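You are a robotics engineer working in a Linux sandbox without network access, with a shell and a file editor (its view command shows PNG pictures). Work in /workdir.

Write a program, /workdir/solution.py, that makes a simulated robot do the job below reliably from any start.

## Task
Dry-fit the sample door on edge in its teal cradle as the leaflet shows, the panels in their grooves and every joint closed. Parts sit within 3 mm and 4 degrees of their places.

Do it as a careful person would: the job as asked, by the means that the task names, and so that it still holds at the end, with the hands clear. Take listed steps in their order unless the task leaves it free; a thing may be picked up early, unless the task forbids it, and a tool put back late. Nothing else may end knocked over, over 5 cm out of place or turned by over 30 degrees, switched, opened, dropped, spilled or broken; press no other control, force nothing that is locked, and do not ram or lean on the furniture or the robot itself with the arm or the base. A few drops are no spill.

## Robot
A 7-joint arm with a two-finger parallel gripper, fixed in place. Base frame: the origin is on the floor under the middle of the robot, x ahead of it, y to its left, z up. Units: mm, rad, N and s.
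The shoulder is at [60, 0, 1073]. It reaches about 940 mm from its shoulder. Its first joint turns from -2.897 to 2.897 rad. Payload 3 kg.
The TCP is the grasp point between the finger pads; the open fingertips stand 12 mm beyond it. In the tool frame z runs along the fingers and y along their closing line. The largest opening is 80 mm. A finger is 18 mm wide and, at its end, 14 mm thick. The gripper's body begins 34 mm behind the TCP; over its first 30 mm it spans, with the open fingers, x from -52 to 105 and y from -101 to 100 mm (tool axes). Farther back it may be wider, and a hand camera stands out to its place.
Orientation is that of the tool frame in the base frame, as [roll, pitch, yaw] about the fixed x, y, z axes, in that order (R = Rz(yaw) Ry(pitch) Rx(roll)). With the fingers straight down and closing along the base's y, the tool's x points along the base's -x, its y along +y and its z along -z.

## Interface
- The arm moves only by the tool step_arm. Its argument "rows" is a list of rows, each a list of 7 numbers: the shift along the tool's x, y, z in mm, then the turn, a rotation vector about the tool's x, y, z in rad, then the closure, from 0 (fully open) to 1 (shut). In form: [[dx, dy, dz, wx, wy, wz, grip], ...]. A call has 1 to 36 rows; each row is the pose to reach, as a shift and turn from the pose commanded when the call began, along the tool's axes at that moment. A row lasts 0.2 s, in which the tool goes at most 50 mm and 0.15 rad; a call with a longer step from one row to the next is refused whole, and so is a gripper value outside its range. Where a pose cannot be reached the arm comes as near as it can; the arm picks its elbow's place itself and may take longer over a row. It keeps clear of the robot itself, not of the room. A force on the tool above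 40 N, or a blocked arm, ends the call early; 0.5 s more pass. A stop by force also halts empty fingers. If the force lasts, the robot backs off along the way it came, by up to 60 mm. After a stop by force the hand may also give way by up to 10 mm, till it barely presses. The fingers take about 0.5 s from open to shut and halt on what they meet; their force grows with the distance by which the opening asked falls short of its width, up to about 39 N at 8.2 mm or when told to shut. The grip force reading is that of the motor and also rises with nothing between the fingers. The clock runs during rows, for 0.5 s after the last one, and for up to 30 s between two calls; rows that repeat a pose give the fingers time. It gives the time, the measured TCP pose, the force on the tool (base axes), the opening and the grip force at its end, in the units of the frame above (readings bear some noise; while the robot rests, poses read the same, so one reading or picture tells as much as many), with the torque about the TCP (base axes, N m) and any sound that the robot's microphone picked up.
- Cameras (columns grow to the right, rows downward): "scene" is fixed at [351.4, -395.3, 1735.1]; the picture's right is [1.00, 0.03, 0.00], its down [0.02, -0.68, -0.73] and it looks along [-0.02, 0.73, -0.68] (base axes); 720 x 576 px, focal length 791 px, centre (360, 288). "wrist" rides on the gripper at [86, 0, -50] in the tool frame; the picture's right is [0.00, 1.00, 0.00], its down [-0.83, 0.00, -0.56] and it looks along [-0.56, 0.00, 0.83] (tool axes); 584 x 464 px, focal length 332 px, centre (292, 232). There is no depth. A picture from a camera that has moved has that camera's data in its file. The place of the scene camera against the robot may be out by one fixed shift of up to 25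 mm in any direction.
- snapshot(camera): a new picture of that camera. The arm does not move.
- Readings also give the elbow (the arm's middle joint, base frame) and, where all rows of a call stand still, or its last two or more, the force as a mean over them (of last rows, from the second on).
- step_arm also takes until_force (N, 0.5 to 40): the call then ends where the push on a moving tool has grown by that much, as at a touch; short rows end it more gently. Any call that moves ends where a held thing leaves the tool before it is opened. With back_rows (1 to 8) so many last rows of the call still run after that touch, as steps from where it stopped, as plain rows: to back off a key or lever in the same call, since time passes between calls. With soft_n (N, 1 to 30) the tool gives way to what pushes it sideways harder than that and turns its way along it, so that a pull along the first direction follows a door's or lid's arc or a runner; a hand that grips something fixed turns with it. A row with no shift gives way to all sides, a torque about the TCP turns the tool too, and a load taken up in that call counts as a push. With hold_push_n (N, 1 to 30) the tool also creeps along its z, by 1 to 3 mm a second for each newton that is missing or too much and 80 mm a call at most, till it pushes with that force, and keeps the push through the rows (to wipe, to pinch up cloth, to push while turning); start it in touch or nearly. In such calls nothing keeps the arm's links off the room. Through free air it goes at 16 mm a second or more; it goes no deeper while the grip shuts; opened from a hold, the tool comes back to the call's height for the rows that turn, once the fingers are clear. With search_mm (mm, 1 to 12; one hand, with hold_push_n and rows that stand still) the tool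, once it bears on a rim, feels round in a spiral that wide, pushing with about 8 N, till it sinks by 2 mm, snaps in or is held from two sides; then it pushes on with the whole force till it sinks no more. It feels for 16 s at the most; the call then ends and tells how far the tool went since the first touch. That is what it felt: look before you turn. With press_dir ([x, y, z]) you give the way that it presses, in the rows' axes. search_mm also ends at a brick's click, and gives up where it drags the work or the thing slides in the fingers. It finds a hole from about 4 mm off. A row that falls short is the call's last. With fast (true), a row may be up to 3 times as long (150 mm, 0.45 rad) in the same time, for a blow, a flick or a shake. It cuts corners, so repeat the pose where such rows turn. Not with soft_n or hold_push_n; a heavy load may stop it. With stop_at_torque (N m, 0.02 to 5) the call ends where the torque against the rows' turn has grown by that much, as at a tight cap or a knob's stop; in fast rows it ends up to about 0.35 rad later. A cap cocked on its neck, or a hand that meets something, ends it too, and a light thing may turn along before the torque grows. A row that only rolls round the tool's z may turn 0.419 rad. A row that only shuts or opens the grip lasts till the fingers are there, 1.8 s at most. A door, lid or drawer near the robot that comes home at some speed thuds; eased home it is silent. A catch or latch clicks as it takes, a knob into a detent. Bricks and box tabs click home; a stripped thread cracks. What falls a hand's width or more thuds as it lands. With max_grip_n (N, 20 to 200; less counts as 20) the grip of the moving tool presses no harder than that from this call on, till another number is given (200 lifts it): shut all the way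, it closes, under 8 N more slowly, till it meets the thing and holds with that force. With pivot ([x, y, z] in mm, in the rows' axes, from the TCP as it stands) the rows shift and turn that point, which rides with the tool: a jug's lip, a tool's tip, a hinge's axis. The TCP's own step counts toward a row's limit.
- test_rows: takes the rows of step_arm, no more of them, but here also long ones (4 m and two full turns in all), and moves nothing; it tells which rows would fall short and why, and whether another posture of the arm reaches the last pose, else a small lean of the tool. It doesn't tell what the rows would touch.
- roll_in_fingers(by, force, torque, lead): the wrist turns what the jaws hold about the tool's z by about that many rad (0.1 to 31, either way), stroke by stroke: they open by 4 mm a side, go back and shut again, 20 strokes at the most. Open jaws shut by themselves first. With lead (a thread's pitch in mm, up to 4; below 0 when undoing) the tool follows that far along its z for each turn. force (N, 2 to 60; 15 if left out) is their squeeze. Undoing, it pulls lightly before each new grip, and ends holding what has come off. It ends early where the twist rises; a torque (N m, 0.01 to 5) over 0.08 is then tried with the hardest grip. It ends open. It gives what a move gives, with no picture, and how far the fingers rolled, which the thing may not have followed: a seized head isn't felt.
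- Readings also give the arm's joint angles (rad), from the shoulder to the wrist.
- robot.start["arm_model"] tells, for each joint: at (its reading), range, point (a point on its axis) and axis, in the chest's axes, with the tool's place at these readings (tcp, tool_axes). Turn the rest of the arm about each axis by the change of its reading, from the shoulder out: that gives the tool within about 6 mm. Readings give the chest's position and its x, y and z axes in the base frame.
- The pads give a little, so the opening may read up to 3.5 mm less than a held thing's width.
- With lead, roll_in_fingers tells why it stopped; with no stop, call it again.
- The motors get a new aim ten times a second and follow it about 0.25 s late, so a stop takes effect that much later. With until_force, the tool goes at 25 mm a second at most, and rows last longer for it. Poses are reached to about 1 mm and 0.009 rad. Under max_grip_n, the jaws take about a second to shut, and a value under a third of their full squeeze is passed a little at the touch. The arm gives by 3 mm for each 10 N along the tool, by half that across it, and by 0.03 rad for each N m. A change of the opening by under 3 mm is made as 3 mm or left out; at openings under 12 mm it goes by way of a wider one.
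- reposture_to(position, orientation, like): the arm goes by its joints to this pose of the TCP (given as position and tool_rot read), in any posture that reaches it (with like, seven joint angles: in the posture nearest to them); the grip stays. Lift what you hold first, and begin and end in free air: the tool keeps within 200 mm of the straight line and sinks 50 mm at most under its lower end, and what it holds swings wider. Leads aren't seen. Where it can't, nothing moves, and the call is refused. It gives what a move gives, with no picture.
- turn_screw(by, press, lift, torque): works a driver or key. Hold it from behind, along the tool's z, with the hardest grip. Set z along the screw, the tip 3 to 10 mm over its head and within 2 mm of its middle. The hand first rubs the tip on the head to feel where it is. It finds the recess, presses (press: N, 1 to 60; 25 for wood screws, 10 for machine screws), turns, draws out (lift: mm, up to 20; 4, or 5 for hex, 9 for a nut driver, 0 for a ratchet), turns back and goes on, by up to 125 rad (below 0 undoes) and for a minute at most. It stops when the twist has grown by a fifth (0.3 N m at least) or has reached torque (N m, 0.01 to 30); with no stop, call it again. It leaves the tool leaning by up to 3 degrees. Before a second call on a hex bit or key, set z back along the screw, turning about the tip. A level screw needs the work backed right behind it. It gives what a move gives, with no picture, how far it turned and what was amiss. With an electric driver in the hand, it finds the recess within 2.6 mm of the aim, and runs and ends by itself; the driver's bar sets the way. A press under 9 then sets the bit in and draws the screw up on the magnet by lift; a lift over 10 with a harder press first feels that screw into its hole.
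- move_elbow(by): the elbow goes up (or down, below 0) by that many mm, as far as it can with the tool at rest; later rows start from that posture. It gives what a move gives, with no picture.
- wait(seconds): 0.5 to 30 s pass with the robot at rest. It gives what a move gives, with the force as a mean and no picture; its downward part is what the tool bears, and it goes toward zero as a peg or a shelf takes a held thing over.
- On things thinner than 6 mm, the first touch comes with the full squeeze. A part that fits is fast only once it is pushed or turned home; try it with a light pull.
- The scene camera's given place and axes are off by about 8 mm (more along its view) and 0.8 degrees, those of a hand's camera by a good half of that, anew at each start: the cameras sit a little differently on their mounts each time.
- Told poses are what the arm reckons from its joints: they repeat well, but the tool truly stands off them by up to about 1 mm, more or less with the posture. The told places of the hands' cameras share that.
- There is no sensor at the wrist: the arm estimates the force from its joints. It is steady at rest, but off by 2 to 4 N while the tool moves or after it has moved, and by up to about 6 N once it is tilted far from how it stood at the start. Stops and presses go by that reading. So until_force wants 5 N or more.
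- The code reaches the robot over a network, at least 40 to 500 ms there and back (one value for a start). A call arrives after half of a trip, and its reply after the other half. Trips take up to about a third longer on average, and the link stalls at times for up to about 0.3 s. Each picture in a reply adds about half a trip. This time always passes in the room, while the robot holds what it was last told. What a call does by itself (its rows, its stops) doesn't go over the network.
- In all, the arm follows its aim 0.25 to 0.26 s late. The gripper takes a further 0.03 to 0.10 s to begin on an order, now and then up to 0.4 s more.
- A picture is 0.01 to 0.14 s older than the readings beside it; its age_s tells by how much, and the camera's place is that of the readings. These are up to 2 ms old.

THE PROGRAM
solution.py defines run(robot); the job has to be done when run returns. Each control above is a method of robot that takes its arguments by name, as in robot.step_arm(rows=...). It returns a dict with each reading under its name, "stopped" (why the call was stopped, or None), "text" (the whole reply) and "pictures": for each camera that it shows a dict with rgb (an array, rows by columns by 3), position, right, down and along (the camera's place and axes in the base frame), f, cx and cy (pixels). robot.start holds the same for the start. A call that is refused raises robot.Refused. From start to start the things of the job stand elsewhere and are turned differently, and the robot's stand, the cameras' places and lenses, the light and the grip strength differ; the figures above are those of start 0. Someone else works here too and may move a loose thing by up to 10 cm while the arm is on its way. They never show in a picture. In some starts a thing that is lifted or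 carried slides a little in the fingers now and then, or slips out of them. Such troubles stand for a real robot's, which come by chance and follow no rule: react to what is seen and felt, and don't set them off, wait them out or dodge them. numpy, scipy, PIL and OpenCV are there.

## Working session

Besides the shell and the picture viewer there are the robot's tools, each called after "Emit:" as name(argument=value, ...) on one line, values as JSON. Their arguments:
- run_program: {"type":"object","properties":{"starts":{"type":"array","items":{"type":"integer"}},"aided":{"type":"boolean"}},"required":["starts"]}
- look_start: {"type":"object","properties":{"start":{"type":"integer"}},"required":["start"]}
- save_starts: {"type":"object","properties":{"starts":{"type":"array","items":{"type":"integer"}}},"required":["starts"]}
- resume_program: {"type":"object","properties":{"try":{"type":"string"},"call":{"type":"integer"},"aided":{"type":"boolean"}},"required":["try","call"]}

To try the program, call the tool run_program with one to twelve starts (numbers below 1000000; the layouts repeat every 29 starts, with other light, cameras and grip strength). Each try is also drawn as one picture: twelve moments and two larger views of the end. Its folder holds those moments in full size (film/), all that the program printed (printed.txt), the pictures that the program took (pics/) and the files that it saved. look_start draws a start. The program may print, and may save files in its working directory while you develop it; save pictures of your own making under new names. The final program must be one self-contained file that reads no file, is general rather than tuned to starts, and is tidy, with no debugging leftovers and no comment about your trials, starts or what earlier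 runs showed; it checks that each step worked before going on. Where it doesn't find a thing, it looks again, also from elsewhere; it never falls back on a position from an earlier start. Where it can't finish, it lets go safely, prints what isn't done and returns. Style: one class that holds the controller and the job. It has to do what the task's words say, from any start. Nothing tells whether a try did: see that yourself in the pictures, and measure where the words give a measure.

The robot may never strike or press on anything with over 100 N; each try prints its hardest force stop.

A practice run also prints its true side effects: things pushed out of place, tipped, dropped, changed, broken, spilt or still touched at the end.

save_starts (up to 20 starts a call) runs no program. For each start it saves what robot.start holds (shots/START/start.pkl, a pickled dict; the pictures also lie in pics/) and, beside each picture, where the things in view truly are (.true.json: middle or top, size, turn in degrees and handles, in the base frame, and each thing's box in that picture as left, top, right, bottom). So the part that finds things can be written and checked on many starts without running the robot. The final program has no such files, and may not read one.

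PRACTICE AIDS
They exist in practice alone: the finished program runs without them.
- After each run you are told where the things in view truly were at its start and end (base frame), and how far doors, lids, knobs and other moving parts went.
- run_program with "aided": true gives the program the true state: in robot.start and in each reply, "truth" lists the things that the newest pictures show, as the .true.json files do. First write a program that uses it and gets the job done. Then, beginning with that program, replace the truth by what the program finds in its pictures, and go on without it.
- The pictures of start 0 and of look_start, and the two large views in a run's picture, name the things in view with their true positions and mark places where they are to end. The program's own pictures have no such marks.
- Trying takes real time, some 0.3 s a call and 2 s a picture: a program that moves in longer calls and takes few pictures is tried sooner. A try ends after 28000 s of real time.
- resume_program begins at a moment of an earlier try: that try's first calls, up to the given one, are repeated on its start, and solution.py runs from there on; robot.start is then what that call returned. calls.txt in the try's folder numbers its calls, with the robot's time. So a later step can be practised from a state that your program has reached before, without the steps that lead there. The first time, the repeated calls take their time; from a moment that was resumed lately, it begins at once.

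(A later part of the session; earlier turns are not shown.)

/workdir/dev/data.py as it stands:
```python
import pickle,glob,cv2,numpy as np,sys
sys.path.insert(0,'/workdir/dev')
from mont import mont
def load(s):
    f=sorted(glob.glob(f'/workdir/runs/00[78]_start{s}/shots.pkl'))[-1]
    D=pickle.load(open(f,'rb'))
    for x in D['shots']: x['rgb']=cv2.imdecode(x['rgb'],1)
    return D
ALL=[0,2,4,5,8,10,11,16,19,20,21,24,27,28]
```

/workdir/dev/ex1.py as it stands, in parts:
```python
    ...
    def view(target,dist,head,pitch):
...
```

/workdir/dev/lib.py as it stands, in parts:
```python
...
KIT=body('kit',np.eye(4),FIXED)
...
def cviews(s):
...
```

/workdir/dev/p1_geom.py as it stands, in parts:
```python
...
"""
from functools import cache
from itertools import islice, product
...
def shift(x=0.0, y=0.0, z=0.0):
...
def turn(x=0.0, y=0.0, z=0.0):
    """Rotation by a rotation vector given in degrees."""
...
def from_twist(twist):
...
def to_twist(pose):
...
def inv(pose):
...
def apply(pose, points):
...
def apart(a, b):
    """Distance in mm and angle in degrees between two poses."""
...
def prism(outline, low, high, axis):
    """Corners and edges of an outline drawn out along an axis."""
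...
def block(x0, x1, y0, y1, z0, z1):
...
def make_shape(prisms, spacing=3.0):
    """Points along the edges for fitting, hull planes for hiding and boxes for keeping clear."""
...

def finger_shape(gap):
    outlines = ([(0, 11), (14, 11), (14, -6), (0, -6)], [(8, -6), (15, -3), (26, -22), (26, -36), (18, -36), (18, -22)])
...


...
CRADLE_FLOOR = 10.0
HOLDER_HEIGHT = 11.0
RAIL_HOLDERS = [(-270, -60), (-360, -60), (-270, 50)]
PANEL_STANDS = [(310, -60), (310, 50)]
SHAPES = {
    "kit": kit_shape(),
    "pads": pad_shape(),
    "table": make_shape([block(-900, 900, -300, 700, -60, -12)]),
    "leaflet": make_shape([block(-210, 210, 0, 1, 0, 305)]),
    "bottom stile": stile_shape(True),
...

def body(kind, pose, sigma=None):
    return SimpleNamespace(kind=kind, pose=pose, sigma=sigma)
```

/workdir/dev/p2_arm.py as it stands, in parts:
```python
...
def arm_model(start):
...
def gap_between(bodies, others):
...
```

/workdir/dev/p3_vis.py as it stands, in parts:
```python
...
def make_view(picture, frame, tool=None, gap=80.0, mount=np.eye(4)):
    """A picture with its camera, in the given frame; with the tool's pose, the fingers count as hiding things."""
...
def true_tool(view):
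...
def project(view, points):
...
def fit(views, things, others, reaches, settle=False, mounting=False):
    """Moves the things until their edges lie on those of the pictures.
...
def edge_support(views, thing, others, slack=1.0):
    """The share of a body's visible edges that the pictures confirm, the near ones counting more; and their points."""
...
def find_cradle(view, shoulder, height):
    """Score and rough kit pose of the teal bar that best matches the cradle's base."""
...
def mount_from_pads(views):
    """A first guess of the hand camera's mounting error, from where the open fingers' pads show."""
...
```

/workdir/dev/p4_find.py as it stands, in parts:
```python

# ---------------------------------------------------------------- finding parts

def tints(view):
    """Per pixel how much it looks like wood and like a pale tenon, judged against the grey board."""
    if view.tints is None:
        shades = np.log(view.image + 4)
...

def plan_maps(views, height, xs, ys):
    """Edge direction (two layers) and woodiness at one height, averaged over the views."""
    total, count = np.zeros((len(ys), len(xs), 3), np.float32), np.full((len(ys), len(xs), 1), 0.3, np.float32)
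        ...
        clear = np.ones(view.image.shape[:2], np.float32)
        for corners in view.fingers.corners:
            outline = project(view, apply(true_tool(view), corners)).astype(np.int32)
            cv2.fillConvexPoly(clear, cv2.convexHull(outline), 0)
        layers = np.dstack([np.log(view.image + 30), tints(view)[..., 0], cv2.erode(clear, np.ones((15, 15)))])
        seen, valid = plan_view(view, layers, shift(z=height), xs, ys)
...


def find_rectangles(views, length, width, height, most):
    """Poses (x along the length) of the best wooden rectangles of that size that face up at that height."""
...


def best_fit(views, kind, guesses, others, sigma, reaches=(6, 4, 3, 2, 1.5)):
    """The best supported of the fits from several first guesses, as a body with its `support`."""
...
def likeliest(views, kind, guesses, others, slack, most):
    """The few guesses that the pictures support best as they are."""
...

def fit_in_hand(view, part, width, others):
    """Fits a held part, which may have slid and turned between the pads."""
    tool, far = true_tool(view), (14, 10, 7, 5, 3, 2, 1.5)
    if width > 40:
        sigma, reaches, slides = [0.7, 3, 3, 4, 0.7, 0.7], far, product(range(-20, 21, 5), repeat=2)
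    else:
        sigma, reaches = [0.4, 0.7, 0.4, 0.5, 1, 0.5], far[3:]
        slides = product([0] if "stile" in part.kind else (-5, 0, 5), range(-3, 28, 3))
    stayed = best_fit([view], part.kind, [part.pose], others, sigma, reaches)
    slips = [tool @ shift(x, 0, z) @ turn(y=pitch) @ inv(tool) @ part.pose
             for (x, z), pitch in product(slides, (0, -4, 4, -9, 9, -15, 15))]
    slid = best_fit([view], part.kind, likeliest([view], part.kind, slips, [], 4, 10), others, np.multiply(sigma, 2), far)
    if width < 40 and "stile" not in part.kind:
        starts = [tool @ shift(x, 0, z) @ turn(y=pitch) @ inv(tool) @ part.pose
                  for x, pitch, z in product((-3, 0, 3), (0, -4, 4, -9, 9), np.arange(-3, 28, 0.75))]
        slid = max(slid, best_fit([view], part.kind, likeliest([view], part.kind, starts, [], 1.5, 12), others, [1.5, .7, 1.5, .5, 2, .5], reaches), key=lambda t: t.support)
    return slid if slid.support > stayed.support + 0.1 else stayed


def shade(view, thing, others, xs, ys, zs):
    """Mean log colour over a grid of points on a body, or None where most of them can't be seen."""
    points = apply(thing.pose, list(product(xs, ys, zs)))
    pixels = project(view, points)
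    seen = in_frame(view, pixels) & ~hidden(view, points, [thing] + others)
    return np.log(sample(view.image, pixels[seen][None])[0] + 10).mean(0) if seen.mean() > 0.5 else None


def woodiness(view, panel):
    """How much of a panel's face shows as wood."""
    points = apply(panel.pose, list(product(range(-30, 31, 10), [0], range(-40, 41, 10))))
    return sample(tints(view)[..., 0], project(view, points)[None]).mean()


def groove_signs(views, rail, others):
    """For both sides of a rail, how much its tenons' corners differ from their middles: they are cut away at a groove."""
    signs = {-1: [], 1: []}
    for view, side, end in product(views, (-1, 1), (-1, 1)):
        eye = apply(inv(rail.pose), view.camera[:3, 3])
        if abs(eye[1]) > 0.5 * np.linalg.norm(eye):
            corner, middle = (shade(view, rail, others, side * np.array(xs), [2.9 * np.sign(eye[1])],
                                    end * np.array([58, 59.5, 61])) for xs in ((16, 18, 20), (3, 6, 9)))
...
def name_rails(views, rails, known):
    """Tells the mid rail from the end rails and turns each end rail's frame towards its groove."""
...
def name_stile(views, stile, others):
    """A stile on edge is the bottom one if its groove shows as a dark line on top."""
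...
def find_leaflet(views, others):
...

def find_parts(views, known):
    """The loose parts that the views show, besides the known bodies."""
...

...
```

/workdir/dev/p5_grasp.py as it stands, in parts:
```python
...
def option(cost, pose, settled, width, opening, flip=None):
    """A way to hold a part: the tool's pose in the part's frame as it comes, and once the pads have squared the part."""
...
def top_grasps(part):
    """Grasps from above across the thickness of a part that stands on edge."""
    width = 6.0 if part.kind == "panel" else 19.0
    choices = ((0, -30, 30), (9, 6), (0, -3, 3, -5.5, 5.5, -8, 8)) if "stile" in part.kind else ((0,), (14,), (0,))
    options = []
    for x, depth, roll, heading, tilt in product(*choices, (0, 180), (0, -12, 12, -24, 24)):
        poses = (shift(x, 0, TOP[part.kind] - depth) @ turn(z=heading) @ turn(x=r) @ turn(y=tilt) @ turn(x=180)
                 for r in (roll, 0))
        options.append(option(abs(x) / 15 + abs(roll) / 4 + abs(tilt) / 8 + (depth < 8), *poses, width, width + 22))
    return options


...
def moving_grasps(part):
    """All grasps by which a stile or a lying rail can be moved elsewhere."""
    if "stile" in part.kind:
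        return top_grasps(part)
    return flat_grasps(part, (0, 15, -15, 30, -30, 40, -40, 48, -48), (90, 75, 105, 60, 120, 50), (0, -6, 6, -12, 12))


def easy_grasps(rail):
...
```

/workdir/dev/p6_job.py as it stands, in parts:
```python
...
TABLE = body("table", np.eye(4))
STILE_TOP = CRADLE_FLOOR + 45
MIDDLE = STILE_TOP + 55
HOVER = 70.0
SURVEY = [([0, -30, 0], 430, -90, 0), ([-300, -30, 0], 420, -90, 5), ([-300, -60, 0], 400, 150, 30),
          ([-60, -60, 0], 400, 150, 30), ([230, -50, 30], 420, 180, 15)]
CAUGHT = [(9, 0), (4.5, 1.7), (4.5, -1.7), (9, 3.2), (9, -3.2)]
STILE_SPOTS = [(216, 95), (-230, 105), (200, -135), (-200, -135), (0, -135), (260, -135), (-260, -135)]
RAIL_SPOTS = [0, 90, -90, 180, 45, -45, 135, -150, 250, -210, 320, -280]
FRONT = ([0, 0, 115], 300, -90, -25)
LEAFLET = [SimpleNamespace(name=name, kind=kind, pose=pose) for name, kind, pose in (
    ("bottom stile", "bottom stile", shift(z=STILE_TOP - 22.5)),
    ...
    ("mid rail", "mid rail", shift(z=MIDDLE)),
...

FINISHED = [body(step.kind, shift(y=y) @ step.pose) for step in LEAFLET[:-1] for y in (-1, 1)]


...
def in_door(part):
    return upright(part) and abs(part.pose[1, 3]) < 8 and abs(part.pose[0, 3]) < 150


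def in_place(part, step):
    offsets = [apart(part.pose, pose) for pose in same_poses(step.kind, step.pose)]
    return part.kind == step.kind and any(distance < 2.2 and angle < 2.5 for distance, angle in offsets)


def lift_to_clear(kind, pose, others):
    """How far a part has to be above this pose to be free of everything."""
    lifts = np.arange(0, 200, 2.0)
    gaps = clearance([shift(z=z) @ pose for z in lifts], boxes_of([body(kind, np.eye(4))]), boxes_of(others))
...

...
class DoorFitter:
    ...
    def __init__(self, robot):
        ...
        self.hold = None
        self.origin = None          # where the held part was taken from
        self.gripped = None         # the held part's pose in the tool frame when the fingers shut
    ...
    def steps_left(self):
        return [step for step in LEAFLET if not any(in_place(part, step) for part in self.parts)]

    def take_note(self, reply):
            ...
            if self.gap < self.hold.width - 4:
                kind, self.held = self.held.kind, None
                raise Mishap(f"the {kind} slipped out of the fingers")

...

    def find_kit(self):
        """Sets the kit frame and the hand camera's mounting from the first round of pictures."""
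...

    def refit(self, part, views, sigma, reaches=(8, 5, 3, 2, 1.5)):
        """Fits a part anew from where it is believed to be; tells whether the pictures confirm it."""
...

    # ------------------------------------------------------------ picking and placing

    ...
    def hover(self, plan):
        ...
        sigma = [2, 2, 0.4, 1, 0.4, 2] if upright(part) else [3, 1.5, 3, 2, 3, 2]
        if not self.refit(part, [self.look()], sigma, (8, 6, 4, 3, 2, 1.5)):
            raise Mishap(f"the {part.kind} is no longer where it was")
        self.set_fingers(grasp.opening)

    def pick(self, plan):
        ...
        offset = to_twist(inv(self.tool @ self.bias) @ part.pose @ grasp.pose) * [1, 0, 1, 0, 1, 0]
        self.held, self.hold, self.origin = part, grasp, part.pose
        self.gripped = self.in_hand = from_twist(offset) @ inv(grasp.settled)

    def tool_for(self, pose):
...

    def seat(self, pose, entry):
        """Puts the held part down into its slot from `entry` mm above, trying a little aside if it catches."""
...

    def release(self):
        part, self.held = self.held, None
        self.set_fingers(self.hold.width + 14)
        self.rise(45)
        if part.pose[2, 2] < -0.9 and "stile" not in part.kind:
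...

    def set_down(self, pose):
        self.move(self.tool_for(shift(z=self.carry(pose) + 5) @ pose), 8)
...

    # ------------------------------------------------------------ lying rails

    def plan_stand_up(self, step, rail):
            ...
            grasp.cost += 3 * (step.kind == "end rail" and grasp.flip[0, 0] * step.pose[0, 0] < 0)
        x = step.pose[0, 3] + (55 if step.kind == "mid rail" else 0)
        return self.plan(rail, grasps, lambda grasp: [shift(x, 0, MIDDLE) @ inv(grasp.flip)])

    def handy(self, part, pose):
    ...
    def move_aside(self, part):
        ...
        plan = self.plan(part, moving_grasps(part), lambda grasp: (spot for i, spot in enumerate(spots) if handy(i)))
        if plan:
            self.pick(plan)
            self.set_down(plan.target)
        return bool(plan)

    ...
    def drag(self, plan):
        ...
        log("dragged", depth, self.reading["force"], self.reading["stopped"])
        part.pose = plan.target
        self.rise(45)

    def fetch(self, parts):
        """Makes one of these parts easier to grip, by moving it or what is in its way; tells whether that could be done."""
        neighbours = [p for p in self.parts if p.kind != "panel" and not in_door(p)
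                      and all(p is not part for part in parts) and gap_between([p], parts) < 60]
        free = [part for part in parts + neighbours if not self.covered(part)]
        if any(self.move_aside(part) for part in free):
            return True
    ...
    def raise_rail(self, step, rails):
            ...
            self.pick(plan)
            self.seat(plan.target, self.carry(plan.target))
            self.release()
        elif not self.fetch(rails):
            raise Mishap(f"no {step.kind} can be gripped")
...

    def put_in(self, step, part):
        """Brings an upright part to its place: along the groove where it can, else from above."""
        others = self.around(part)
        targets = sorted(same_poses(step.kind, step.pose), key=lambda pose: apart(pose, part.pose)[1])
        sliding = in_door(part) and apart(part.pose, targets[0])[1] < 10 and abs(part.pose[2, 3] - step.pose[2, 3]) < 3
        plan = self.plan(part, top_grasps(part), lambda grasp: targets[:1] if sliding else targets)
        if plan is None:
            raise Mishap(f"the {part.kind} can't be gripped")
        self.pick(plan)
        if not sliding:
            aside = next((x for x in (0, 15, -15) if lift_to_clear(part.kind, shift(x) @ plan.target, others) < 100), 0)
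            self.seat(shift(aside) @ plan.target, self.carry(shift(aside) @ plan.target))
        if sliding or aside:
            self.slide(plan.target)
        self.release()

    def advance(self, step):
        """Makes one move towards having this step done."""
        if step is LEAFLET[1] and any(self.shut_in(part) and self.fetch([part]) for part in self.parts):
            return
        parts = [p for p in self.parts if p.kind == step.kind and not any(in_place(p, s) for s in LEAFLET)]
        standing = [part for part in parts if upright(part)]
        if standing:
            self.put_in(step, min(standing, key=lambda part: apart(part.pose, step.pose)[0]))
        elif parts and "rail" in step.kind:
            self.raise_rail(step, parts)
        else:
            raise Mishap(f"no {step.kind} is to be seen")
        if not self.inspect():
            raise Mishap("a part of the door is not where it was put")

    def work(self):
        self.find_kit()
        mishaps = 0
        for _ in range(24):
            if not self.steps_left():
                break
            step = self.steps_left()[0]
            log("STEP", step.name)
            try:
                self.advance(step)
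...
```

View /workdir/v/m.png

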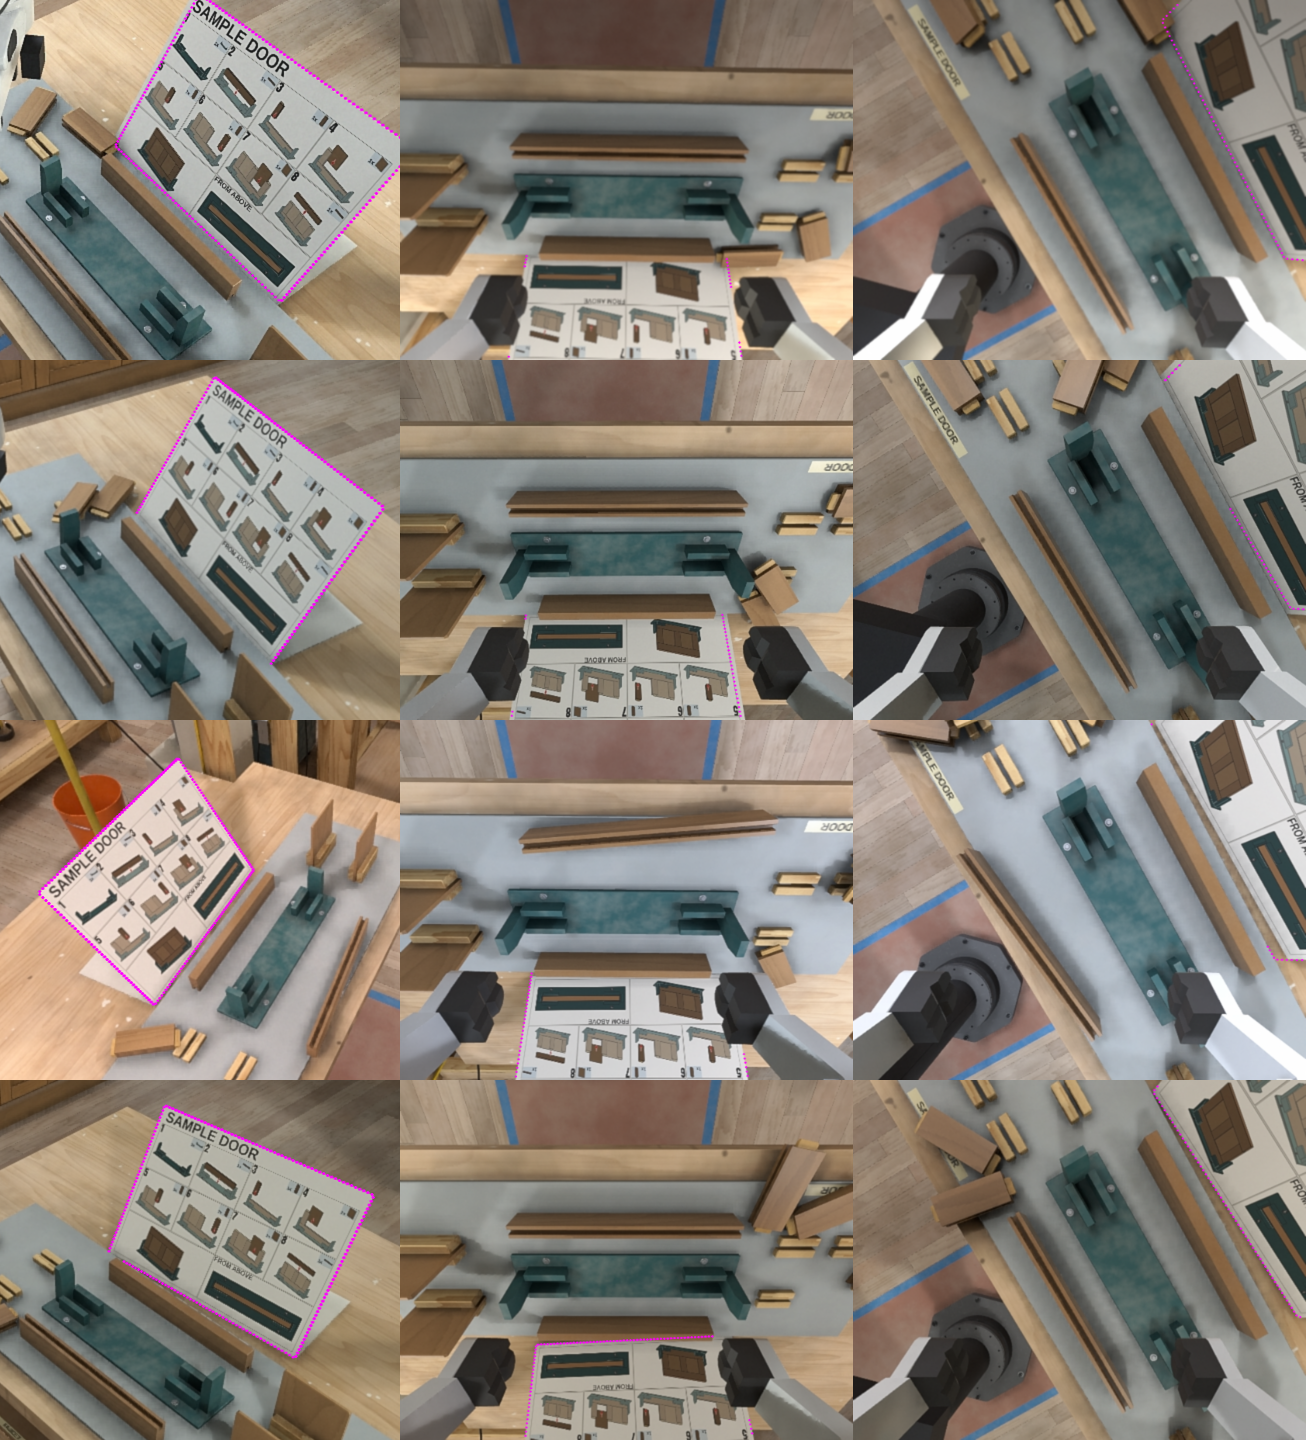

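```bash
cd /workdir/dev && cat > t24.py <<'E'
from lib import *
def fl(views, others):
    guesses = [shift(x, y, -11) @ turn(z=yaw) @ turn(x=-30) for x in range(-48, 49, 16) for y in (164, 182) for yaw in (-2, 3)]
    return best_fit(views, "leaflet", guesses, others, [10, 8, 3, 0.2, 2, 3])
def pinned(views,guesses,others):
    return best_fit(views, "leaflet", [g@turn(x=30) for g in guesses], others, [10,8,.2,.1,.1,3])
SHAPES['leaflet2']=make_shape([prism([(0,0),(1,0),(153.5,264),(152.5,264)],-210,210,0)])
P=pickle.load(open('cache/parts.pkl','rb'))
for s in ALL:
    S=pickle.load(open(f'/workdir/shots/{s}/start.pkl','rb')); arm=arm_model(S); sh=arm.points[0]
    scene=make_view(S['pictures']['scene'],np.eye(4))
    score,rough=find_cradle(scene,sh,sh[2]-341)
    kit=body('kit',rough,[20,20,15,1,1,3]); fit([scene],[kit],[],[12,9,7,5,3,2,1.5])
    scene.camera=inv(kit.pose)@scene.camera
    D,k,W=cviews(s); parts=[body(*b) for b in P[s][1][:-1]]
    G=[shift(x, y, -11) @ turn(z=yaw) for x in range(-48, 49, 16) for y in (164, 182) for yaw in (-2, 3)]
    f=lambda L:f"{L.support:.2f} {L.pose[:3,3].round()} {np.degrees(np.arctan2(L.pose[1,0],L.pose[0,0])):.1f}"
    sg=[10,8,.1,.05,.05,3]
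    a=best_fit([scene],'leaflet2',G,[KIT],sg)
    G2=[a.pose@shift(x,y)@turn(z=w) for x in (0,-10,10) for y in (0,-12,12) for w in (0,)]
    b=best_fit(W[:5],'leaflet2',G2,[KIT]+parts,sg)
    c=best_fit(W[:5]+[scene],'leaflet2',G2,[KIT]+parts,sg)
    print(s,f(a),'|',f(b),'|',f(c),flush=True)
E
python t24.py
```

```text
0 0.73 [-14. 181. -11.] 4.8 | 0.81 [-13. 183. -11.] 4.3 | 0.74 [-14. 183. -11.] 4.3
2 0.70 [ 26. 183. -11.] 3.0 | 0.74 [ 37. 184. -11.] 2.3 | 0.67 [ 37. 184. -11.] 2.3
4 0.73 [  8. 181. -11.] -0.1 | 0.74 [  8. 182. -11.] 0.4 | 0.70 [  8. 182. -11.] 0.4
5 0.68 [-19. 175. -11.] 1.8 | 0.83 [-17. 179. -11.] 1.5 | 0.65 [-17. 179. -11.] 1.6
8 0.86 [ -1. 163. -11.] 0.2 | 0.67 [ -1. 160. -11.] -0.4 | 0.66 [ -0. 162. -11.] 0.1
10 0.68 [ -9. 183. -11.] 3.3 | 0.71 [ -7. 185. -11.] 4.2 | 0.64 [ -7. 185. -11.] 4.2
11 0.75 [ 29. 178. -11.] -0.3 | 0.61 [ 29. 177. -11.] -1.2 | 0.62 [ 30. 177. -11.] -1.1
16 0.79 [  0. 162. -11.] 0.2 | 0.48 [  4. 174. -11.] 0.0 | 0.65 [  0. 162. -11.] 0.2
19 0.77 [-13. 176. -11.] 1.3 | 0.75 [-12. 178. -11.] 1.6 | 0.73 [-12. 178. -11.] 1.6
20 0.72 [ 20. 183. -11.] 3.7 | 0.59 [ 29. 185. -11.] 4.2 | 0.61 [ 20. 184. -11.] 4.1
21 0.64 [ 48. 181. -11.] 2.0 | 0.67 [ 55. 182. -11.] 2.4 | 0.68 [ 55. 182. -11.] 2.5
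24 0.69 [ -1. 180. -11.] 3.5 | 0.62 [  1. 183. -11.] 3.9 | 0.63 [  1. 182. -11.] 3.8
27 0.74 [ -6. 160. -11.] 0.1 | 0.57 [ -8. 160. -11.] -0.2 | 0.62 [ -8. 161. -11.] -0.0
28 0.81 [  0. 163. -11.] -0.4 | 0.70 [ -0. 159. -11.] -0.2 | 0.71 [  0. 163. -11.] -0.4
```

```bash
cd /workdir/dev && python - <<'E'
import re
def sub(f,a,b,n=1):
    s=open(f).read(); assert s.count(a)>=1,(f,a); open(f,'w').write(s.replace(a,b) if n==0 else s.replace(a,b,n))
# ---- geometry
sub('p1_geom.py','def finger_shape(gap):','''def leaflet_shape():
    """The sheet leans back by 30 degrees from its foot."""
    shape = make_shape([prism([(0, 0), (1, 0), (153.5, 264), (152.5, 264)], -210, 210, 0)])
    shape.box_poses, shape.box_halves = np.array([turn(x=-30) @ shift(z=152.5)]), np.array([[210, 0.5, 152.5]])
    return shape


def finger_shape(gap):''')
sub('p1_geom.py','make_shape([block(-210, 210, 0, 1, 0, 305)])','leaflet_shape()')
sub('p1_geom.py','''def body(kind, pose, sigma=None):
    return SimpleNamespace(kind=kind, pose=pose, sigma=sigma)''','''def body(kind, pose, sigma=None):
    """A thing in the scene; `step` is the step of the leaflet that it fulfils."""
    return SimpleNamespace(kind=kind, pose=pose, sigma=sigma, step=None, nudged=False)''')
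sub('p2_arm.py','\n\n\n\n# ------','\n\n\n# ------')
# ---- finding
s=open('p4_find.py').read()
a=s.index('def fit_in_hand'); b=s.index('def shade(')
s=s[:a]+'''def fit_in_hand(view, part, width, others):
    """Fits a held part, which may have slid and turned between the pads."""
    tool = true_tool(view)
    far, near = (14, 10, 7, 5, 3, 2, 1.5), (5, 3, 2, 1.5)

    def slid(xs, zs, slack, sigma, reaches):
        guesses = [tool @ shift(x, 0, z) @ turn(y=pitch) @ inv(tool) @ part.pose
                   for x, z, pitch in product(xs, zs, (0, -4, 4, -9, 9, -15, 15))]
        return best_fit([view], part.kind, likeliest([view], part.kind, guesses, [], slack, 10), others, sigma, reaches)

    stayed = best_fit([view], part.kind, [part.pose], others,
                      *(([0.7, 3, 3, 4, 0.7, 0.7], far) if width > 40 else ([0.4, 0.7, 0.4, 0.5, 1, 0.5], near)))
    if stayed.support > 0.75:
        return stayed
    if width > 40:
        fits = [slid(range(-20, 21, 5), range(-20, 21, 5), 4, [1.4, 6, 6, 8, 1.4, 1.4], far)]
    elif "stile" in part.kind:
        fits = [slid([0], range(-3, 31, 3), 4, [0.8, 1.4, 0.8, 1, 2, 1], far)]
    else:
        fits = [slid((-5, 0, 5), range(-3, 31, 3), 4, [0.8, 1.4, 0.8, 1, 2, 1], far),
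                slid((-3, 0, 3), np.arange(-3, 30, 0.75), 1.5, [1.5, 0.7, 1.5, 0.5, 2, 0.5], near)]
    best = max(fits, key=lambda thing: thing.support)
    return best if best.support > stayed.support + 0.13 else stayed


def fit_in_door(view, part, others):
    """Fits a part of the door, which may sit home, be caught on its way down or lean."""
    near = (4, 3, 2, 1.5)
    guesses = [part.pose @ shift(x) for x in (0, -5, 5)]
    if "stile" in part.kind:
        guesses += likeliest([view], part.kind, [part.pose @ shift(x) for x in range(-100, 101, 4)], others, 2, 2)
    seated = best_fit([view], part.kind, guesses, others, [2, 0.5, 0.2, 0.2, 0.1, 0.3], near)
    if seated.count < 20:
        seated.pose, seated.support = part.pose, woodiness(view, part)
        return seated
    caught = [seated.pose @ shift(z=z) @ turn(y=tilt) for z, tilt in ((9, 0), (4.5, 1.7), (4.5, -1.7), (9, 3.2), (9, -3.2))]
    leaning = [shift(z=STILE_TOP) @ turn(x=lean) @ shift(z=-STILE_TOP) @ part.pose for lean in (-8, -6, -3.5, 3.5, 6, 8)]
    astray = best_fit([view], part.kind, caught + leaning, others, [2, 1, 3, 1.5, 1.5, 0.5], near)
    return astray if astray.support > seated.support + 0.15 else seated


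'''+s[b:]
s=s.replace('''    guesses = [shift(x, y, -11) @ turn(z=yaw) @ turn(x=-30) for x in range(-48, 49, 16) for y in (164, 182) for yaw in (-2, 3)]
    return best_fit(views, "leaflet", guesses, others, [10, 8, 3, 0.2, 2, 3])''','''    guesses = [shift(x, y, -11) @ turn(z=yaw) for x, y, yaw in product(range(-48, 49, 16), (164, 182), (-2, 3))]
    return best_fit(views, "leaflet", guesses, others, [10, 8, 0.1, 0.05, 0.05, 3])''')
s=s.replace('''def plan_maps(views, height, xs, ys):
    """Edge direction (two layers) and woodiness at one height, averaged over the views."""''','''def plan_maps(views, known, height, xs, ys):
    """Edge direction (two layers) and woodiness at one height, averaged over the views; known parts are left out."""''')
s=s.replace('''        for corners in view.fingers.corners:
            outline = project(view, apply(true_tool(view), corners)).astype(np.int32)
            cv2.fillConvexPoly(clear, cv2.convexHull(outline), 0)
        layers = np.dstack([np.log(view.image + 30), tints(view)[..., 0], cv2.erode(clear, np.ones((15, 15)))])''','''        for shape, pose, margin in [(view.fingers, true_tool(view), 15)] + [(SHAPES[b.kind], b.pose, 1) for b in known]:
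            for corners in shape.corners:
                outline = cv2.convexHull(project(view, apply(pose, corners)).astype(np.int32))
                cv2.polylines(cv2.fillConvexPoly(clear, outline, 0), [outline], True, 0, margin)
        layers = np.dstack([np.log(view.image + 30), tints(view)[..., 0], clear])''')
s=s.replace('def find_rectangles(views, length','def find_rectangles(views, known, length').replace('plan_maps(views, height, xs, ys)\n    best','plan_maps(views, known, height, xs, ys)\n    best')
a=s.index('def find_parts')
s=s[:a]+'''def find_parts(views, known, last_seen=()):
    """The parts that the views show, besides the known ones."""
    found = []

    def collect(kind, candidates, sigma):
        family = kind.split()[-1]
        wanted = PARTS[family] - sum(family in b.kind for b in known + found)
        for guesses in candidates() if wanted > 0 else []:
            others = [KIT] + known + found
            thing = best_fit(views, kind, guesses, others, sigma)
            if thing.support > 0.45 and gap_between([thing], [KIT]) > -6 and gap_between([thing], others) > -12:
                found.append(thing)
                wanted -= 1
                if not wanted:
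                    return

    def stiles_on_edge():
        return [[top @ shift(0, dy, dz - 22.5) for dy in (0, -6, 6) for dz in (0, -12)]
                for top in find_rectangles(views, known, 320, 19, 45, 4) + find_rectangles(views, known, 320, 19, 33, 3)]

    def rails_lying():
        poses = [(0, 0, 0), (12, 0, 0), (-6, 0, 0), (0, 10, 0), (0, -10, 0), (-2, 0, 15), (-2, 0, -15)]
        return [[top @ shift(z=dz - 9.5) @ turn(z=90) @ turn(x=90) @ turn(x=pitch, z=roll) for dz, pitch, roll in poses]
                for top in find_rectangles(views, known, 110, 45, 19, 8)]

    def in_slots(slots, height):
        return lambda: [[shift(x + dx, y, height) for dx in (0, -8, 8)] for x, y in slots]

    def in_door(kind, height, span):
        guesses = [shift(x, 0, height) for x in range(-span, span + 1, 4)]
        return lambda: [likeliest(views, kind, guesses, known + found, 2, 3)]

    collect("panel", in_slots(PANEL_STANDS, 64.5), [6, 1, 1, 2, 1, 1])
    collect("top stile", stiles_on_edge, [8, 6, 6, 4, 2, 2])
    collect("top stile", in_door("top stile", STILE_TOP - 22.5, 0), [2, 1, 1, 1, 1, 1])
    collect("top stile", in_door("top stile", MIDDLE + 77.5, 40), [4, 1, 3, 1, 1, 1])
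    for stile in [thing for thing in found if "stile" in thing.kind]:
        name_stile(views, stile, [KIT] + known + [thing for thing in found if thing is not stile])
    collect("rail", rails_lying, [8, 8, 8, 6, 6, 8])
    collect("rail", in_slots(RAIL_HOLDERS, HOLDER_HEIGHT + 55), [6, 1, 1, 2, 2, 2])
    for part in last_seen:
        collect(part.kind, lambda: [[part.pose]], [6, 6, 6, 4, 4, 4])
    for kind, span in [("rail", 136)] * 3 + [("panel", 104)] * 2:
        collect(kind, in_door(kind, MIDDLE, span), [3, 2, 1, 3, 1, 1])
    rails = [thing for thing in found if thing.kind == "rail"]
    name_rails(views, rails, [KIT] + known + [thing for thing in found if thing.kind != "rail"])
    return found
'''
open('p4_find.py','w').write(s)
sub('p1_geom.py','HOLDER_HEIGHT = 11.0\n','STILE_TOP = CRADLE_FLOOR + 45\nMIDDLE = STILE_TOP + 55\nHOLDER_HEIGHT = 11.0\nPARTS = {"stile": 2, "rail": 3, "panel": 2}\n')
# ---- grasps
sub('p5_grasp.py','''    choices = ((0, -30, 30), (9, 6), (0, -3, 3, -5.5, 5.5, -8, 8)) if "stile" in part.kind else ((0,), (14,), (0,))
''','''    if "stile" in part.kind:
        places, depths, rolls = (0, -30, 30), (18, 13, 9, 6), (0, -3, 3, -5.5, 5.5, -8, 8)
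    else:
        places, depths, rolls = (0,), (24 if part.kind == "panel" else 18, 14), (0,)
''')
sub('p5_grasp.py','product(*choices, (0, 180)','product(places, depths, rolls, (0, 180)')
sub('p5_grasp.py','''        options.append(option(abs(x) / 15 + abs(roll) / 4 + abs(tilt) / 8 + (depth < 8), *poses, width, width + 22))''',
'''        cost = abs(x) / 15 + abs(roll) / 4 + abs(tilt) / 8 + (depths[0] - depth) / 12 + (depth < 8) / 2
        options.append(option(cost, *poses, width, width + 22))''')
E
grep -n "layouts.pkl" *.py; cat t9.py | head -30
```

```text
kinsim.py:3:LY=pickle.load(open('cache/layouts.pkl','rb'))
t13.py:2:LY=pickle.load(open('cache/layouts.pkl','rb'))
t7.py:23:    pickle.dump({s:layout(s) for s in range(29)},open('cache/layouts.pkl','wb'))
t8.py:2:LY=pickle.load(open('cache/layouts.pkl','rb'))
t9.py:2:LY=pickle.load(open('cache/layouts.pkl','rb'))
from lib import *
LY=pickle.load(open('cache/layouts.pkl','rb'))
def top(B,sh=None,label='',extra=[]):
    im=np.full((520,760,3),255,np.uint8)
    f=lambda p:np.c_[(p[:,0]+520)*1.1,(240-p[:,1])*1.1].astype(np.int32)
    for b in sorted(B,key=lambda b:b.pose[2,3]):
        for c in SHAPES[b.kind].corners:
            P=apply(b.pose,c); col={'kit':(200,200,200) if P[:,2].max()<1 else (90,150,150) if P[:,2].max()<50 else (0,60,60),'mid rail':(200,80,80),'end rail':(200,150,80),'leaflet':(230,230,160)}.get(b.kind,(120,90,60))
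            h=cv2.convexHull(f(P)); cv2.fillConvexPoly(im,h,col); cv2.polylines(im,[h],True,(0,0,0),1)
    if sh is not None:
        for r in (750,800,850): cv2.circle(im,tuple(f(sh[None])[0].tolist()),int(r*1.1),(0,0,255),1)
    cv2.putText(im,label,(10,30),0,1,(0,0,0),2)
    return im
if __name__=='__main__':
    ims=[]
    for s in map(int,sys.argv[1:]):
        kit,B,L,arm,q0=LY[s]; sh=apply(inv(kit),arm.points[0])
        ims.append(top([KIT,L]+B,sh,str(s)))
        print(s,sh,[round(np.linalg.norm((b.pose[:3,3]-sh)[:2])) for b in B if 'rail' in b.kind])
    mont(ims,3,'../v/m.png',0.8)
    print(arm.low,arm.high)
```

```bash
cd /workdir/dev && python - <<'E'
s=open('p4_find.py').read()
a='''    collect("top stile", in_door("top stile", STILE_TOP - 22.5, 0), [2, 1, 1, 1, 1, 1])
    collect("top stile", in_door("top stile", MIDDLE + 77.5, 40), [4, 1, 3, 1, 1, 1])
'''
assert a in s
s=s.replace(a,'')
s=s.replace('''    for kind, span in [("rail", 136)] * 3 + [("panel", 104)] * 2:
        collect(kind, in_door(kind, MIDDLE, span), [3, 2, 1, 3, 1, 1])
''','''    for kind, height, span in [("bottom stile", STILE_TOP - 22.5, 0), ("top stile", MIDDLE + 77.5, 40),
                               *[("rail", MIDDLE, 136)] * 3, *[("panel", MIDDLE, 104)] * 2]:
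        collect(kind, in_groove(kind, height, span), [3, 2, 1, 3, 1, 1])
''').replace('def in_door(kind','def in_groove(kind')
open('p4_find.py','w').write(s)

s=open('p6_job.py').read()
def sub(a,b):
    global s
    assert s.count(a)==1,(s.count(a),a); s=s.replace(a,b)
def between(a,b,new):
    global s
    i=s.index(a); j=s.index(b,i) if b else len(s); s=s[:i]+new+s[j:]
sub('STILE_TOP = CRADLE_FLOOR + 45\nMIDDLE = STILE_TOP + 55\n','')
sub('CAUGHT = [(9, 0), (4.5, 1.7), (4.5, -1.7), (9, 3.2), (9, -3.2)]\n',
'''SEARCH = [([300, -30, 0], 420, -90, 5), ([0, 90, 0], 380, 180, 25), ([-120, 90, 0], 380, 0, 25),
          ([0, -150, 0], 380, -90, 0), ([-450, 40, 0], 420, -90, 0)]
''')
sub('''
FINISHED = [body(step.kind, shift(y=y) @ step.pose) for step in LEAFLET[:-1] for y in (-1, 1)]''','''FINISHED = [body(step.kind, shift(0, y, 3) @ step.pose) for step in LEAFLET[:-1] for y in (-4, 4)]''')
sub('''    return upright(part) and abs(part.pose[1, 3]) < 8 and abs(part.pose[0, 3]) < 150''','''    x, y, z = part.pose[:3, 3]
    return upright(part) and abs(y) < 0.1 * z + 3 and abs(x) < 150''')
between('def in_place','def lift_to_clear','''def in_place(part, step):
    """Whether a part sits home; one that is only just put in has to be closer than one that was passed before."""
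    limit = 2.6 if part.kind == "panel" or part.step is step else 1.6
    offsets = [apart(part.pose, pose) for pose in same_poses(step.kind, step.pose)]
    return part.kind == step.kind and any(distance < limit and angle < 2.5 for distance, angle in offsets)


''')
sub('''        return [step for step in LEAFLET if not any(in_place(part, step) for part in self.parts)]''',
'''        return [step for step in LEAFLET if not any(part.step is step for part in self.parts)]''')
sub('''                kind, self.held = self.held.kind, None
                raise Mishap(f"the {kind} slipped out of the fingers")''','''                part, self.held = self.held, None
                part.pose = self.origin or part.pose
                raise Mishap(f"the {part.kind} slipped out of the fingers")'''.replace('self.origin or part.pose','self.origin'))
between('    def find_kit','    def refit','''    def glimpse_kit(self):
        """The kit's rough place and the leaflet from the scene camera; the arm moves aside if it hides the cradle."""
        shoulder, picture = self.arm.points[0], self.robot.start["pictures"]["scene"]
        for aside in (-0.5, 1.0, -0.5):
            scene = make_view(picture, np.eye(4))
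            score, rough = find_cradle(scene, shoulder, shoulder[2] - BOARD_BELOW_SHOULDER)
            if score > 0.3:
                kit = body("kit", rough, [20, 20, 15, 1, 1, 3])
                fit([scene], [kit], [], [12, 9, 7, 5, 3, 2, 1.5])
                scene.camera = inv(kit.pose) @ scene.camera
                self.frame, self.fixtures = rough, [KIT, TABLE, find_leaflet([scene], [KIT])]
                return
            self.rise(max(0.0, shoulder[2] + 100 - self.aim[2, 3]), 25)
            self.swing(self.joints + [aside, 0, 0, 0, 0, 0, 0])
            picture = self.robot.snapshot(camera="scene")["pictures"]["scene"]
        raise Mishap("the cradle is not to be seen")

    def find_kit(self):
        """Sets the kit frame and the hand camera's mounting from a round of pictures, and finds the parts in them."""
        self.glimpse_kit()
        shots = [(self.robot.snapshot(camera="wrist")["pictures"]["wrist"], self.frame @ self.tool)
                 for spot in SURVEY if self.go_to_look(*spot)]
        if not shots:
            raise Mishap("the kit is out of reach")
        mount = mount_from_pads([make_view(picture, np.eye(4), tool) for picture, tool in shots])
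        views = [make_view(picture, np.eye(4), tool, 80, mount) for picture, tool in shots]
        rough = find_cradle(views[0], self.arm.points[0], self.frame[2, 3])[1]
        kit = body("kit", rough, [20, 20, 10, 0.01, 0.01, 3])
        fit(views[:1], [kit], [], [10, 7, 5, 3])
        fit(views, [kit], [], [12, 9, 6])
        fit(views, [kit], [], [6, 5, 4, 3, 2, 1.5, 1.5], settle=True, mounting=True)
        log("kit", edge_support(views, kit, []), to_twist(views[0].mount), self.fixtures[2])
        if edge_support(views, kit, [])[0] < 0.45:
            raise Mishap("the cradle could not be measured")
        self.frame, self.mount = kit.pose, views[0].mount
        for view in views:
            view.told, view.tool, view.camera = (inv(self.frame) @ p for p in (view.told, view.tool, view.camera))
        self.take_stock(views)

    def take_stock(self, views):
        """Finds the parts outside the door anew, looking from further places while some are missing."""
        fitted = [part for part in self.parts if in_door(part)]
        last_seen = [part for part in self.parts if not in_door(part)]
        self.parts = fitted + find_parts(views, fitted, last_seen)
        if len(self.parts) < len(LEAFLET):
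            more = [self.look() for spot in SEARCH if self.go_to_look(*spot)]
            self.parts += find_parts(views + more, self.parts, last_seen)
        log("stock", self.parts)

    def survey(self):
        """Looks the whole board over."""
        self.inspect()
        self.take_stock([self.look() for spot in SURVEY if self.go_to_look(*spot)])
        if any(in_door(part) and not part.step for part in self.parts):
            self.inspect()

''')
between('    def refit','    # ------------------------------------------------------------ picking','''    def neighbours(self, part):
        """The bodies that may hide this part."""
        return [b for b in self.around(part) if b is not TABLE]

    def check_hold(self):
        """Measures how the part sits in the fingers; tells whether the picture confirms it."""
        view = self.look()
        self.held.pose = true_tool(view) @ self.gripped
        found = fit_in_hand(view, self.held, self.hold.width, self.neighbours(self.held))
        log("hold", found.kind, found.support, to_twist(inv(true_tool(view)) @ found.pose @ inv(self.gripped)), found.pose[:3, 3])
        if found.support > 0.4:
            self.in_hand = inv(true_tool(view)) @ found.pose
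        self.held.pose = true_tool(view) @ self.in_hand
        return found.support > 0.4

    def inspect(self):
        """Measures the door's parts from the front; forgets those that have gone and tells whether all were there."""
        self.set_fingers(80)
        self.go_to_look(*FRONT)
        view = self.look()
        fitted = [part for part in self.parts if in_door(part)]
        for part in fitted:
            height = next(step.pose[2, 3] for step in LEAFLET if step.kind == part.kind)
            part.pose = shift(part.pose[0, 3], 0, height) @ turn(z=180 * (part.pose[0, 0] < 0))
        for part in fitted:
            found = fit_in_door(view, part, self.neighbours(part))
            part.pose = found.pose
            part.step = next((step for step in LEAFLET if in_place(part, step)), None)
            log("inspect", part.kind, found.support, found.pose[:3, 3], np.degrees(np.arccos(min(1, found.pose[2, 2]))), bool(part.step))
            if found.support < 0.35:
                self.parts = [other for other in self.parts if other is not part]
        return all(any(part is other for other in self.parts) for part in fitted)

''')
sub('''        if not self.refit(part, [self.look()], sigma, (8, 6, 4, 3, 2, 1.5)):
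            raise Mishap(f"the {part.kind} is no longer where it was")
''','''        found = best_fit([self.look()], part.kind, [part.pose], self.neighbours(part), sigma, (8, 6, 4, 3, 2, 1.5))
        log("hover", part.kind, found.support, to_twist(inv(part.pose) @ found.pose), found.pose[:3, 3])
        if found.support < 0.4:
            raise Mishap(f"the {part.kind} is no longer where it was")
        part.pose = found.pose
''')
sub('''        self.held, self.hold, self.origin = part, grasp, part.pose
        self.gripped = self.in_hand = from_twist(offset) @ inv(grasp.settled)
''','''        self.held, self.hold, self.origin, part.step = part, grasp, part.pose, None
        self.gripped = self.in_hand = from_twist(offset) @ inv(grasp.settled)
        if not self.check_hold() or apart(self.in_hand, self.gripped)[0] > 8:
            self.release()
            raise Mishap(f"the {part.kind} was not gripped as planned")
''')
between('    def seat','    def release','''    def seat(self, pose, entry, careful):
        """Puts the held part down from `entry` mm above, trying a little aside if it catches."""
        for aside in ((0, 0), (0, 1.2), (0, -1.2), (2, 0), (-2, 0), (0, 2.4), (0, -2.4)):
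            self.glide(self.tool_for(shift(z=entry + 3) @ pose), 8, 12)
            if not self.check_hold() and careful:
                raise Mishap(f"the {self.held.kind} has shifted in the fingers")
            self.move(self.tool_for(shift(*aside, entry) @ pose), 4)
            if self.lower(shift(*aside) @ pose) < 3.5:
                return
            self.rise(entry + pose[2, 3] - self.held.pose[2, 3], 5)
        raise Mishap(f"the {self.held.kind} would not go in")

    def nudge(self, pose):
        """Rights the held part, shifts it along the groove and presses it down."""
        for x in (self.held.pose[0, 3] - pose[0, 3], 0):
            self.glide(self.tool_for(shift(x, 0, 1.5) @ pose), 2, 10)
        self.lower(pose)

''')
between('    def set_down','    # ------------------------------------------------------------ lying','''    def place(self, pose, careful=True):
        """Brings the held part to a pose from above and lets go; if `careful`, only while its hold is certain."""
        self.seat(pose, self.carry(pose), careful)
        self.release()

    def let_go(self):
        """Frees the hand after a mishap: what it holds goes back where it came from, or else straight down."""
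        if not self.held:
            self.set_fingers(min(self.gap + 14, 80))
            self.rise(60)
            return
        try:
            self.place(self.origin, careful=False)
        except Mishap:
            if self.held:
                self.lower(shift(z=-self.held.pose[2, 3]) @ self.held.pose)
                self.release()

''')
sub('''        x = step.pose[0, 3] + (55 if step.kind == "mid rail" else 0)
        return self.plan(rail, grasps, lambda grasp: [shift(x, 0, MIDDLE) @ inv(grasp.flip)])
''','''        spots = [shift(x, 0, MIDDLE) for x in (55 if step.kind == "mid rail" else step.pose[0, 3], 55, -55)]
        standing = [TABLE] + [part for part in self.parts if in_door(part) and part.kind != "bottom stile"]
        spots = [spot for spot in spots if gap_between([body(rail.kind, spot)], standing) > 10][:1]
        return self.plan(rail, grasps, lambda grasp: [spot @ inv(grasp.flip) for spot in spots]) if spots else None
''')
sub('''        if plan:
            self.pick(plan)
            self.set_down(plan.target)
        return bool(plan)''','''        if plan:
            self.pick(plan)
            self.place(plan.target, careful=False)
        return bool(plan)''')
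sub('''        part.pose = plan.target
        self.rise(45)
''','''        part.pose = plan.target
        self.rise(45)
        self.survey()
''')
sub('''        neighbours = [p for p in self.parts if p.kind != "panel" and not in_door(p)
                      and all(p is not part for part in parts) and gap_between([p], parts) < 60]
        free = [part for part in parts + neighbours if not self.covered(part)]
''','''        nearby = [p for p in self.parts if all(p is not part for part in parts) and gap_between([p], parts) < 60]
        free = [part for part in parts + nearby if part.kind != "panel" and not in_door(part)
                and not self.covered(part) and not self.handy(part, part.pose)]
''')
sub('''            self.seat(plan.target, self.carry(plan.target))
            self.release()
        elif''','''            self.place(plan.target)
        elif''')
between('    def put_in',None,'''    def put_in(self, step, part):
        """Brings an upright part to its place from above; one that is nearly there is first tried with a nudge."""
        targets = sorted(same_poses(step.kind, step.pose), key=lambda pose: apart(pose, part.pose)[1])
        offset = np.abs(part.pose - step.pose)[:3, 3]
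        part.nudged = not part.nudged and (offset < [7, 15, 3]).all() and apart(part.pose, targets[0])[1] < 10
        plan = self.plan(part, top_grasps(part), lambda grasp: targets[:1] if part.nudged else targets)
        if plan is None:
            if not self.fetch([part]):
                raise Mishap(f"the {part.kind} can't be gripped")
            return
        self.pick(plan)
        if part.nudged:
            self.nudge(plan.target)
            self.release()
        else:
            self.place(plan.target)

    def advance(self, step):
        """Makes one move towards having this step done."""
        if step is LEAFLET[1] and any(self.shut_in(part) and self.fetch([part]) for part in self.parts):
            return
        parts = [part for part in self.parts if part.kind == step.kind and not part.step]
        standing = [part for part in parts if upright(part)]
        lids = [part for part in self.parts if part.kind == "top stile" and in_door(part)]
        if lids and parts and step is not LEAFLET[-1]:
            if not self.move_aside(lids[0]):
                raise Mishap("the top stile can't be taken off again")
        elif standing:
            self.put_in(step, min(standing, key=lambda part: apart(part.pose, step.pose)[0]))
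        elif parts and "rail" in step.kind:
            self.raise_rail(step, parts)
        else:
            raise Mishap(f"no {step.kind} is to be seen")
        if not self.inspect():
            raise Mishap("a part of the door is not where it was put")

    def work(self):
        """Works through the leaflet; after a mishap it frees the hand and looks everything over before going on."""
        mishaps, upset = 0, False
        for _ in range(MOST_MOVES):
            try:
                if upset:
                    self.let_go()
                if not self.parts:
                    self.find_kit()
                elif upset:
                    self.survey()
                upset = False
                if not self.steps_left() or mishaps > MOST_MISHAPS:
                    break
                log("STEP", self.steps_left()[0].name)
                self.advance(self.steps_left()[0])
            except Mishap as mishap:
                print(f"Mishap: {mishap}.")
                log("MISHAP", mishap)
                mishaps, upset = mishaps + 1, True
        if upset:
            with suppress(Mishap):
                self.let_go()
        left = ", ".join(step.name for step in self.steps_left())
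        print(f"Not done: {left}." if left else "The door is dry-fitted.")
        log("END", left, mishaps)


def run(robot):
    DoorFitter(robot).work()
''')
sub('HOVER = 70.0\n','BOARD_BELOW_SHOULDER = 341.0\nHOVER = 70.0\nMOST_MOVES = 45\nMOST_MISHAPS = 8\n')
open('p6_job.py','w').write(s)
s=open('p1_geom.py').read(); s=s.replace('from functools import cache','from contextlib import suppress\nfrom functools import cache'); open('p1_geom.py','w').write(s)
E
cat t7.py; sed -n '/def handy/,/def move_aside/p' p6_job.py
```

```text
from lib import *
def tpose(t): return shift(*t[1])@turn(z=t[2])@turn(x=t[3])
import json
def layout(s):
    t=json.load(open(f'/workdir/shots/{s}/pics/000_scene.true.json'))['things']
    for x in json.load(open(f'/workdir/shots/{s}/pics/000_wrist.true.json'))['things']:
        if not any(x['centre']==y['centre'] for y in t): t.append(x)
    P=[x for x in t if x['name']=='door panel']
    K=turn(z=P[0]['yaw']); O=np.mean([p['centre'] for p in P],0)-K[:3,:3]@[310,-5,0];O[2]=732
    kit=shift(*O)@K
    B=[]
    for n,p,yaw,tilt in truth(dict(truth=t),kit):
        pose=shift(*p)@shift(z=.5)@turn(z=yaw)@turn(x=tilt)
        if 'stile' in n: n='top stile' if tilt==180 else 'bottom stile'; pose=shift(*p)@shift(z=.5)@turn(z=yaw)
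        B.append(body(n.replace('door ',''),pose))
    st=pickle.load(open(f'/workdir/shots/{s}/start.pkl','rb'))
    v=make_view(st['pictures']['scene'],np.eye(4))
    sc,k=find_cradle(v,[60,0],732)
    kb=body('kit',k,[20,20,15,1,1,3]); fit([v],[kb],[],[12,9,7,5,3,2,1.5])
    v.camera=inv(kb.pose)@v.camera
    return kit,B,find_leaflet([v],[KIT]),arm_model(st),np.array(st['joint angles'])
if __name__=='__main__':
    pickle.dump({s:layout(s) for s in range(29)},open('cache/layouts.pkl','wb'))
    def handy(self, part, pose):
        """Whether a part that is put down like this can be taken easily when its turn comes."""
        start, part.pose = part.pose, pose
        if gap_between([part], [other for other in self.parts if other is not part]) < 25:
            plan = None
        elif "stile" in part.kind:
            plan = self.plan(part, top_grasps(part), extra=FINISHED)
        else:
            plan = self.plan_stand_up([step for step in self.steps_left() if step.kind == part.kind][-1], part)
        part.pose = start
        return plan is not None and plan.grasp.cost < 5

    def move_aside(self, part):
```

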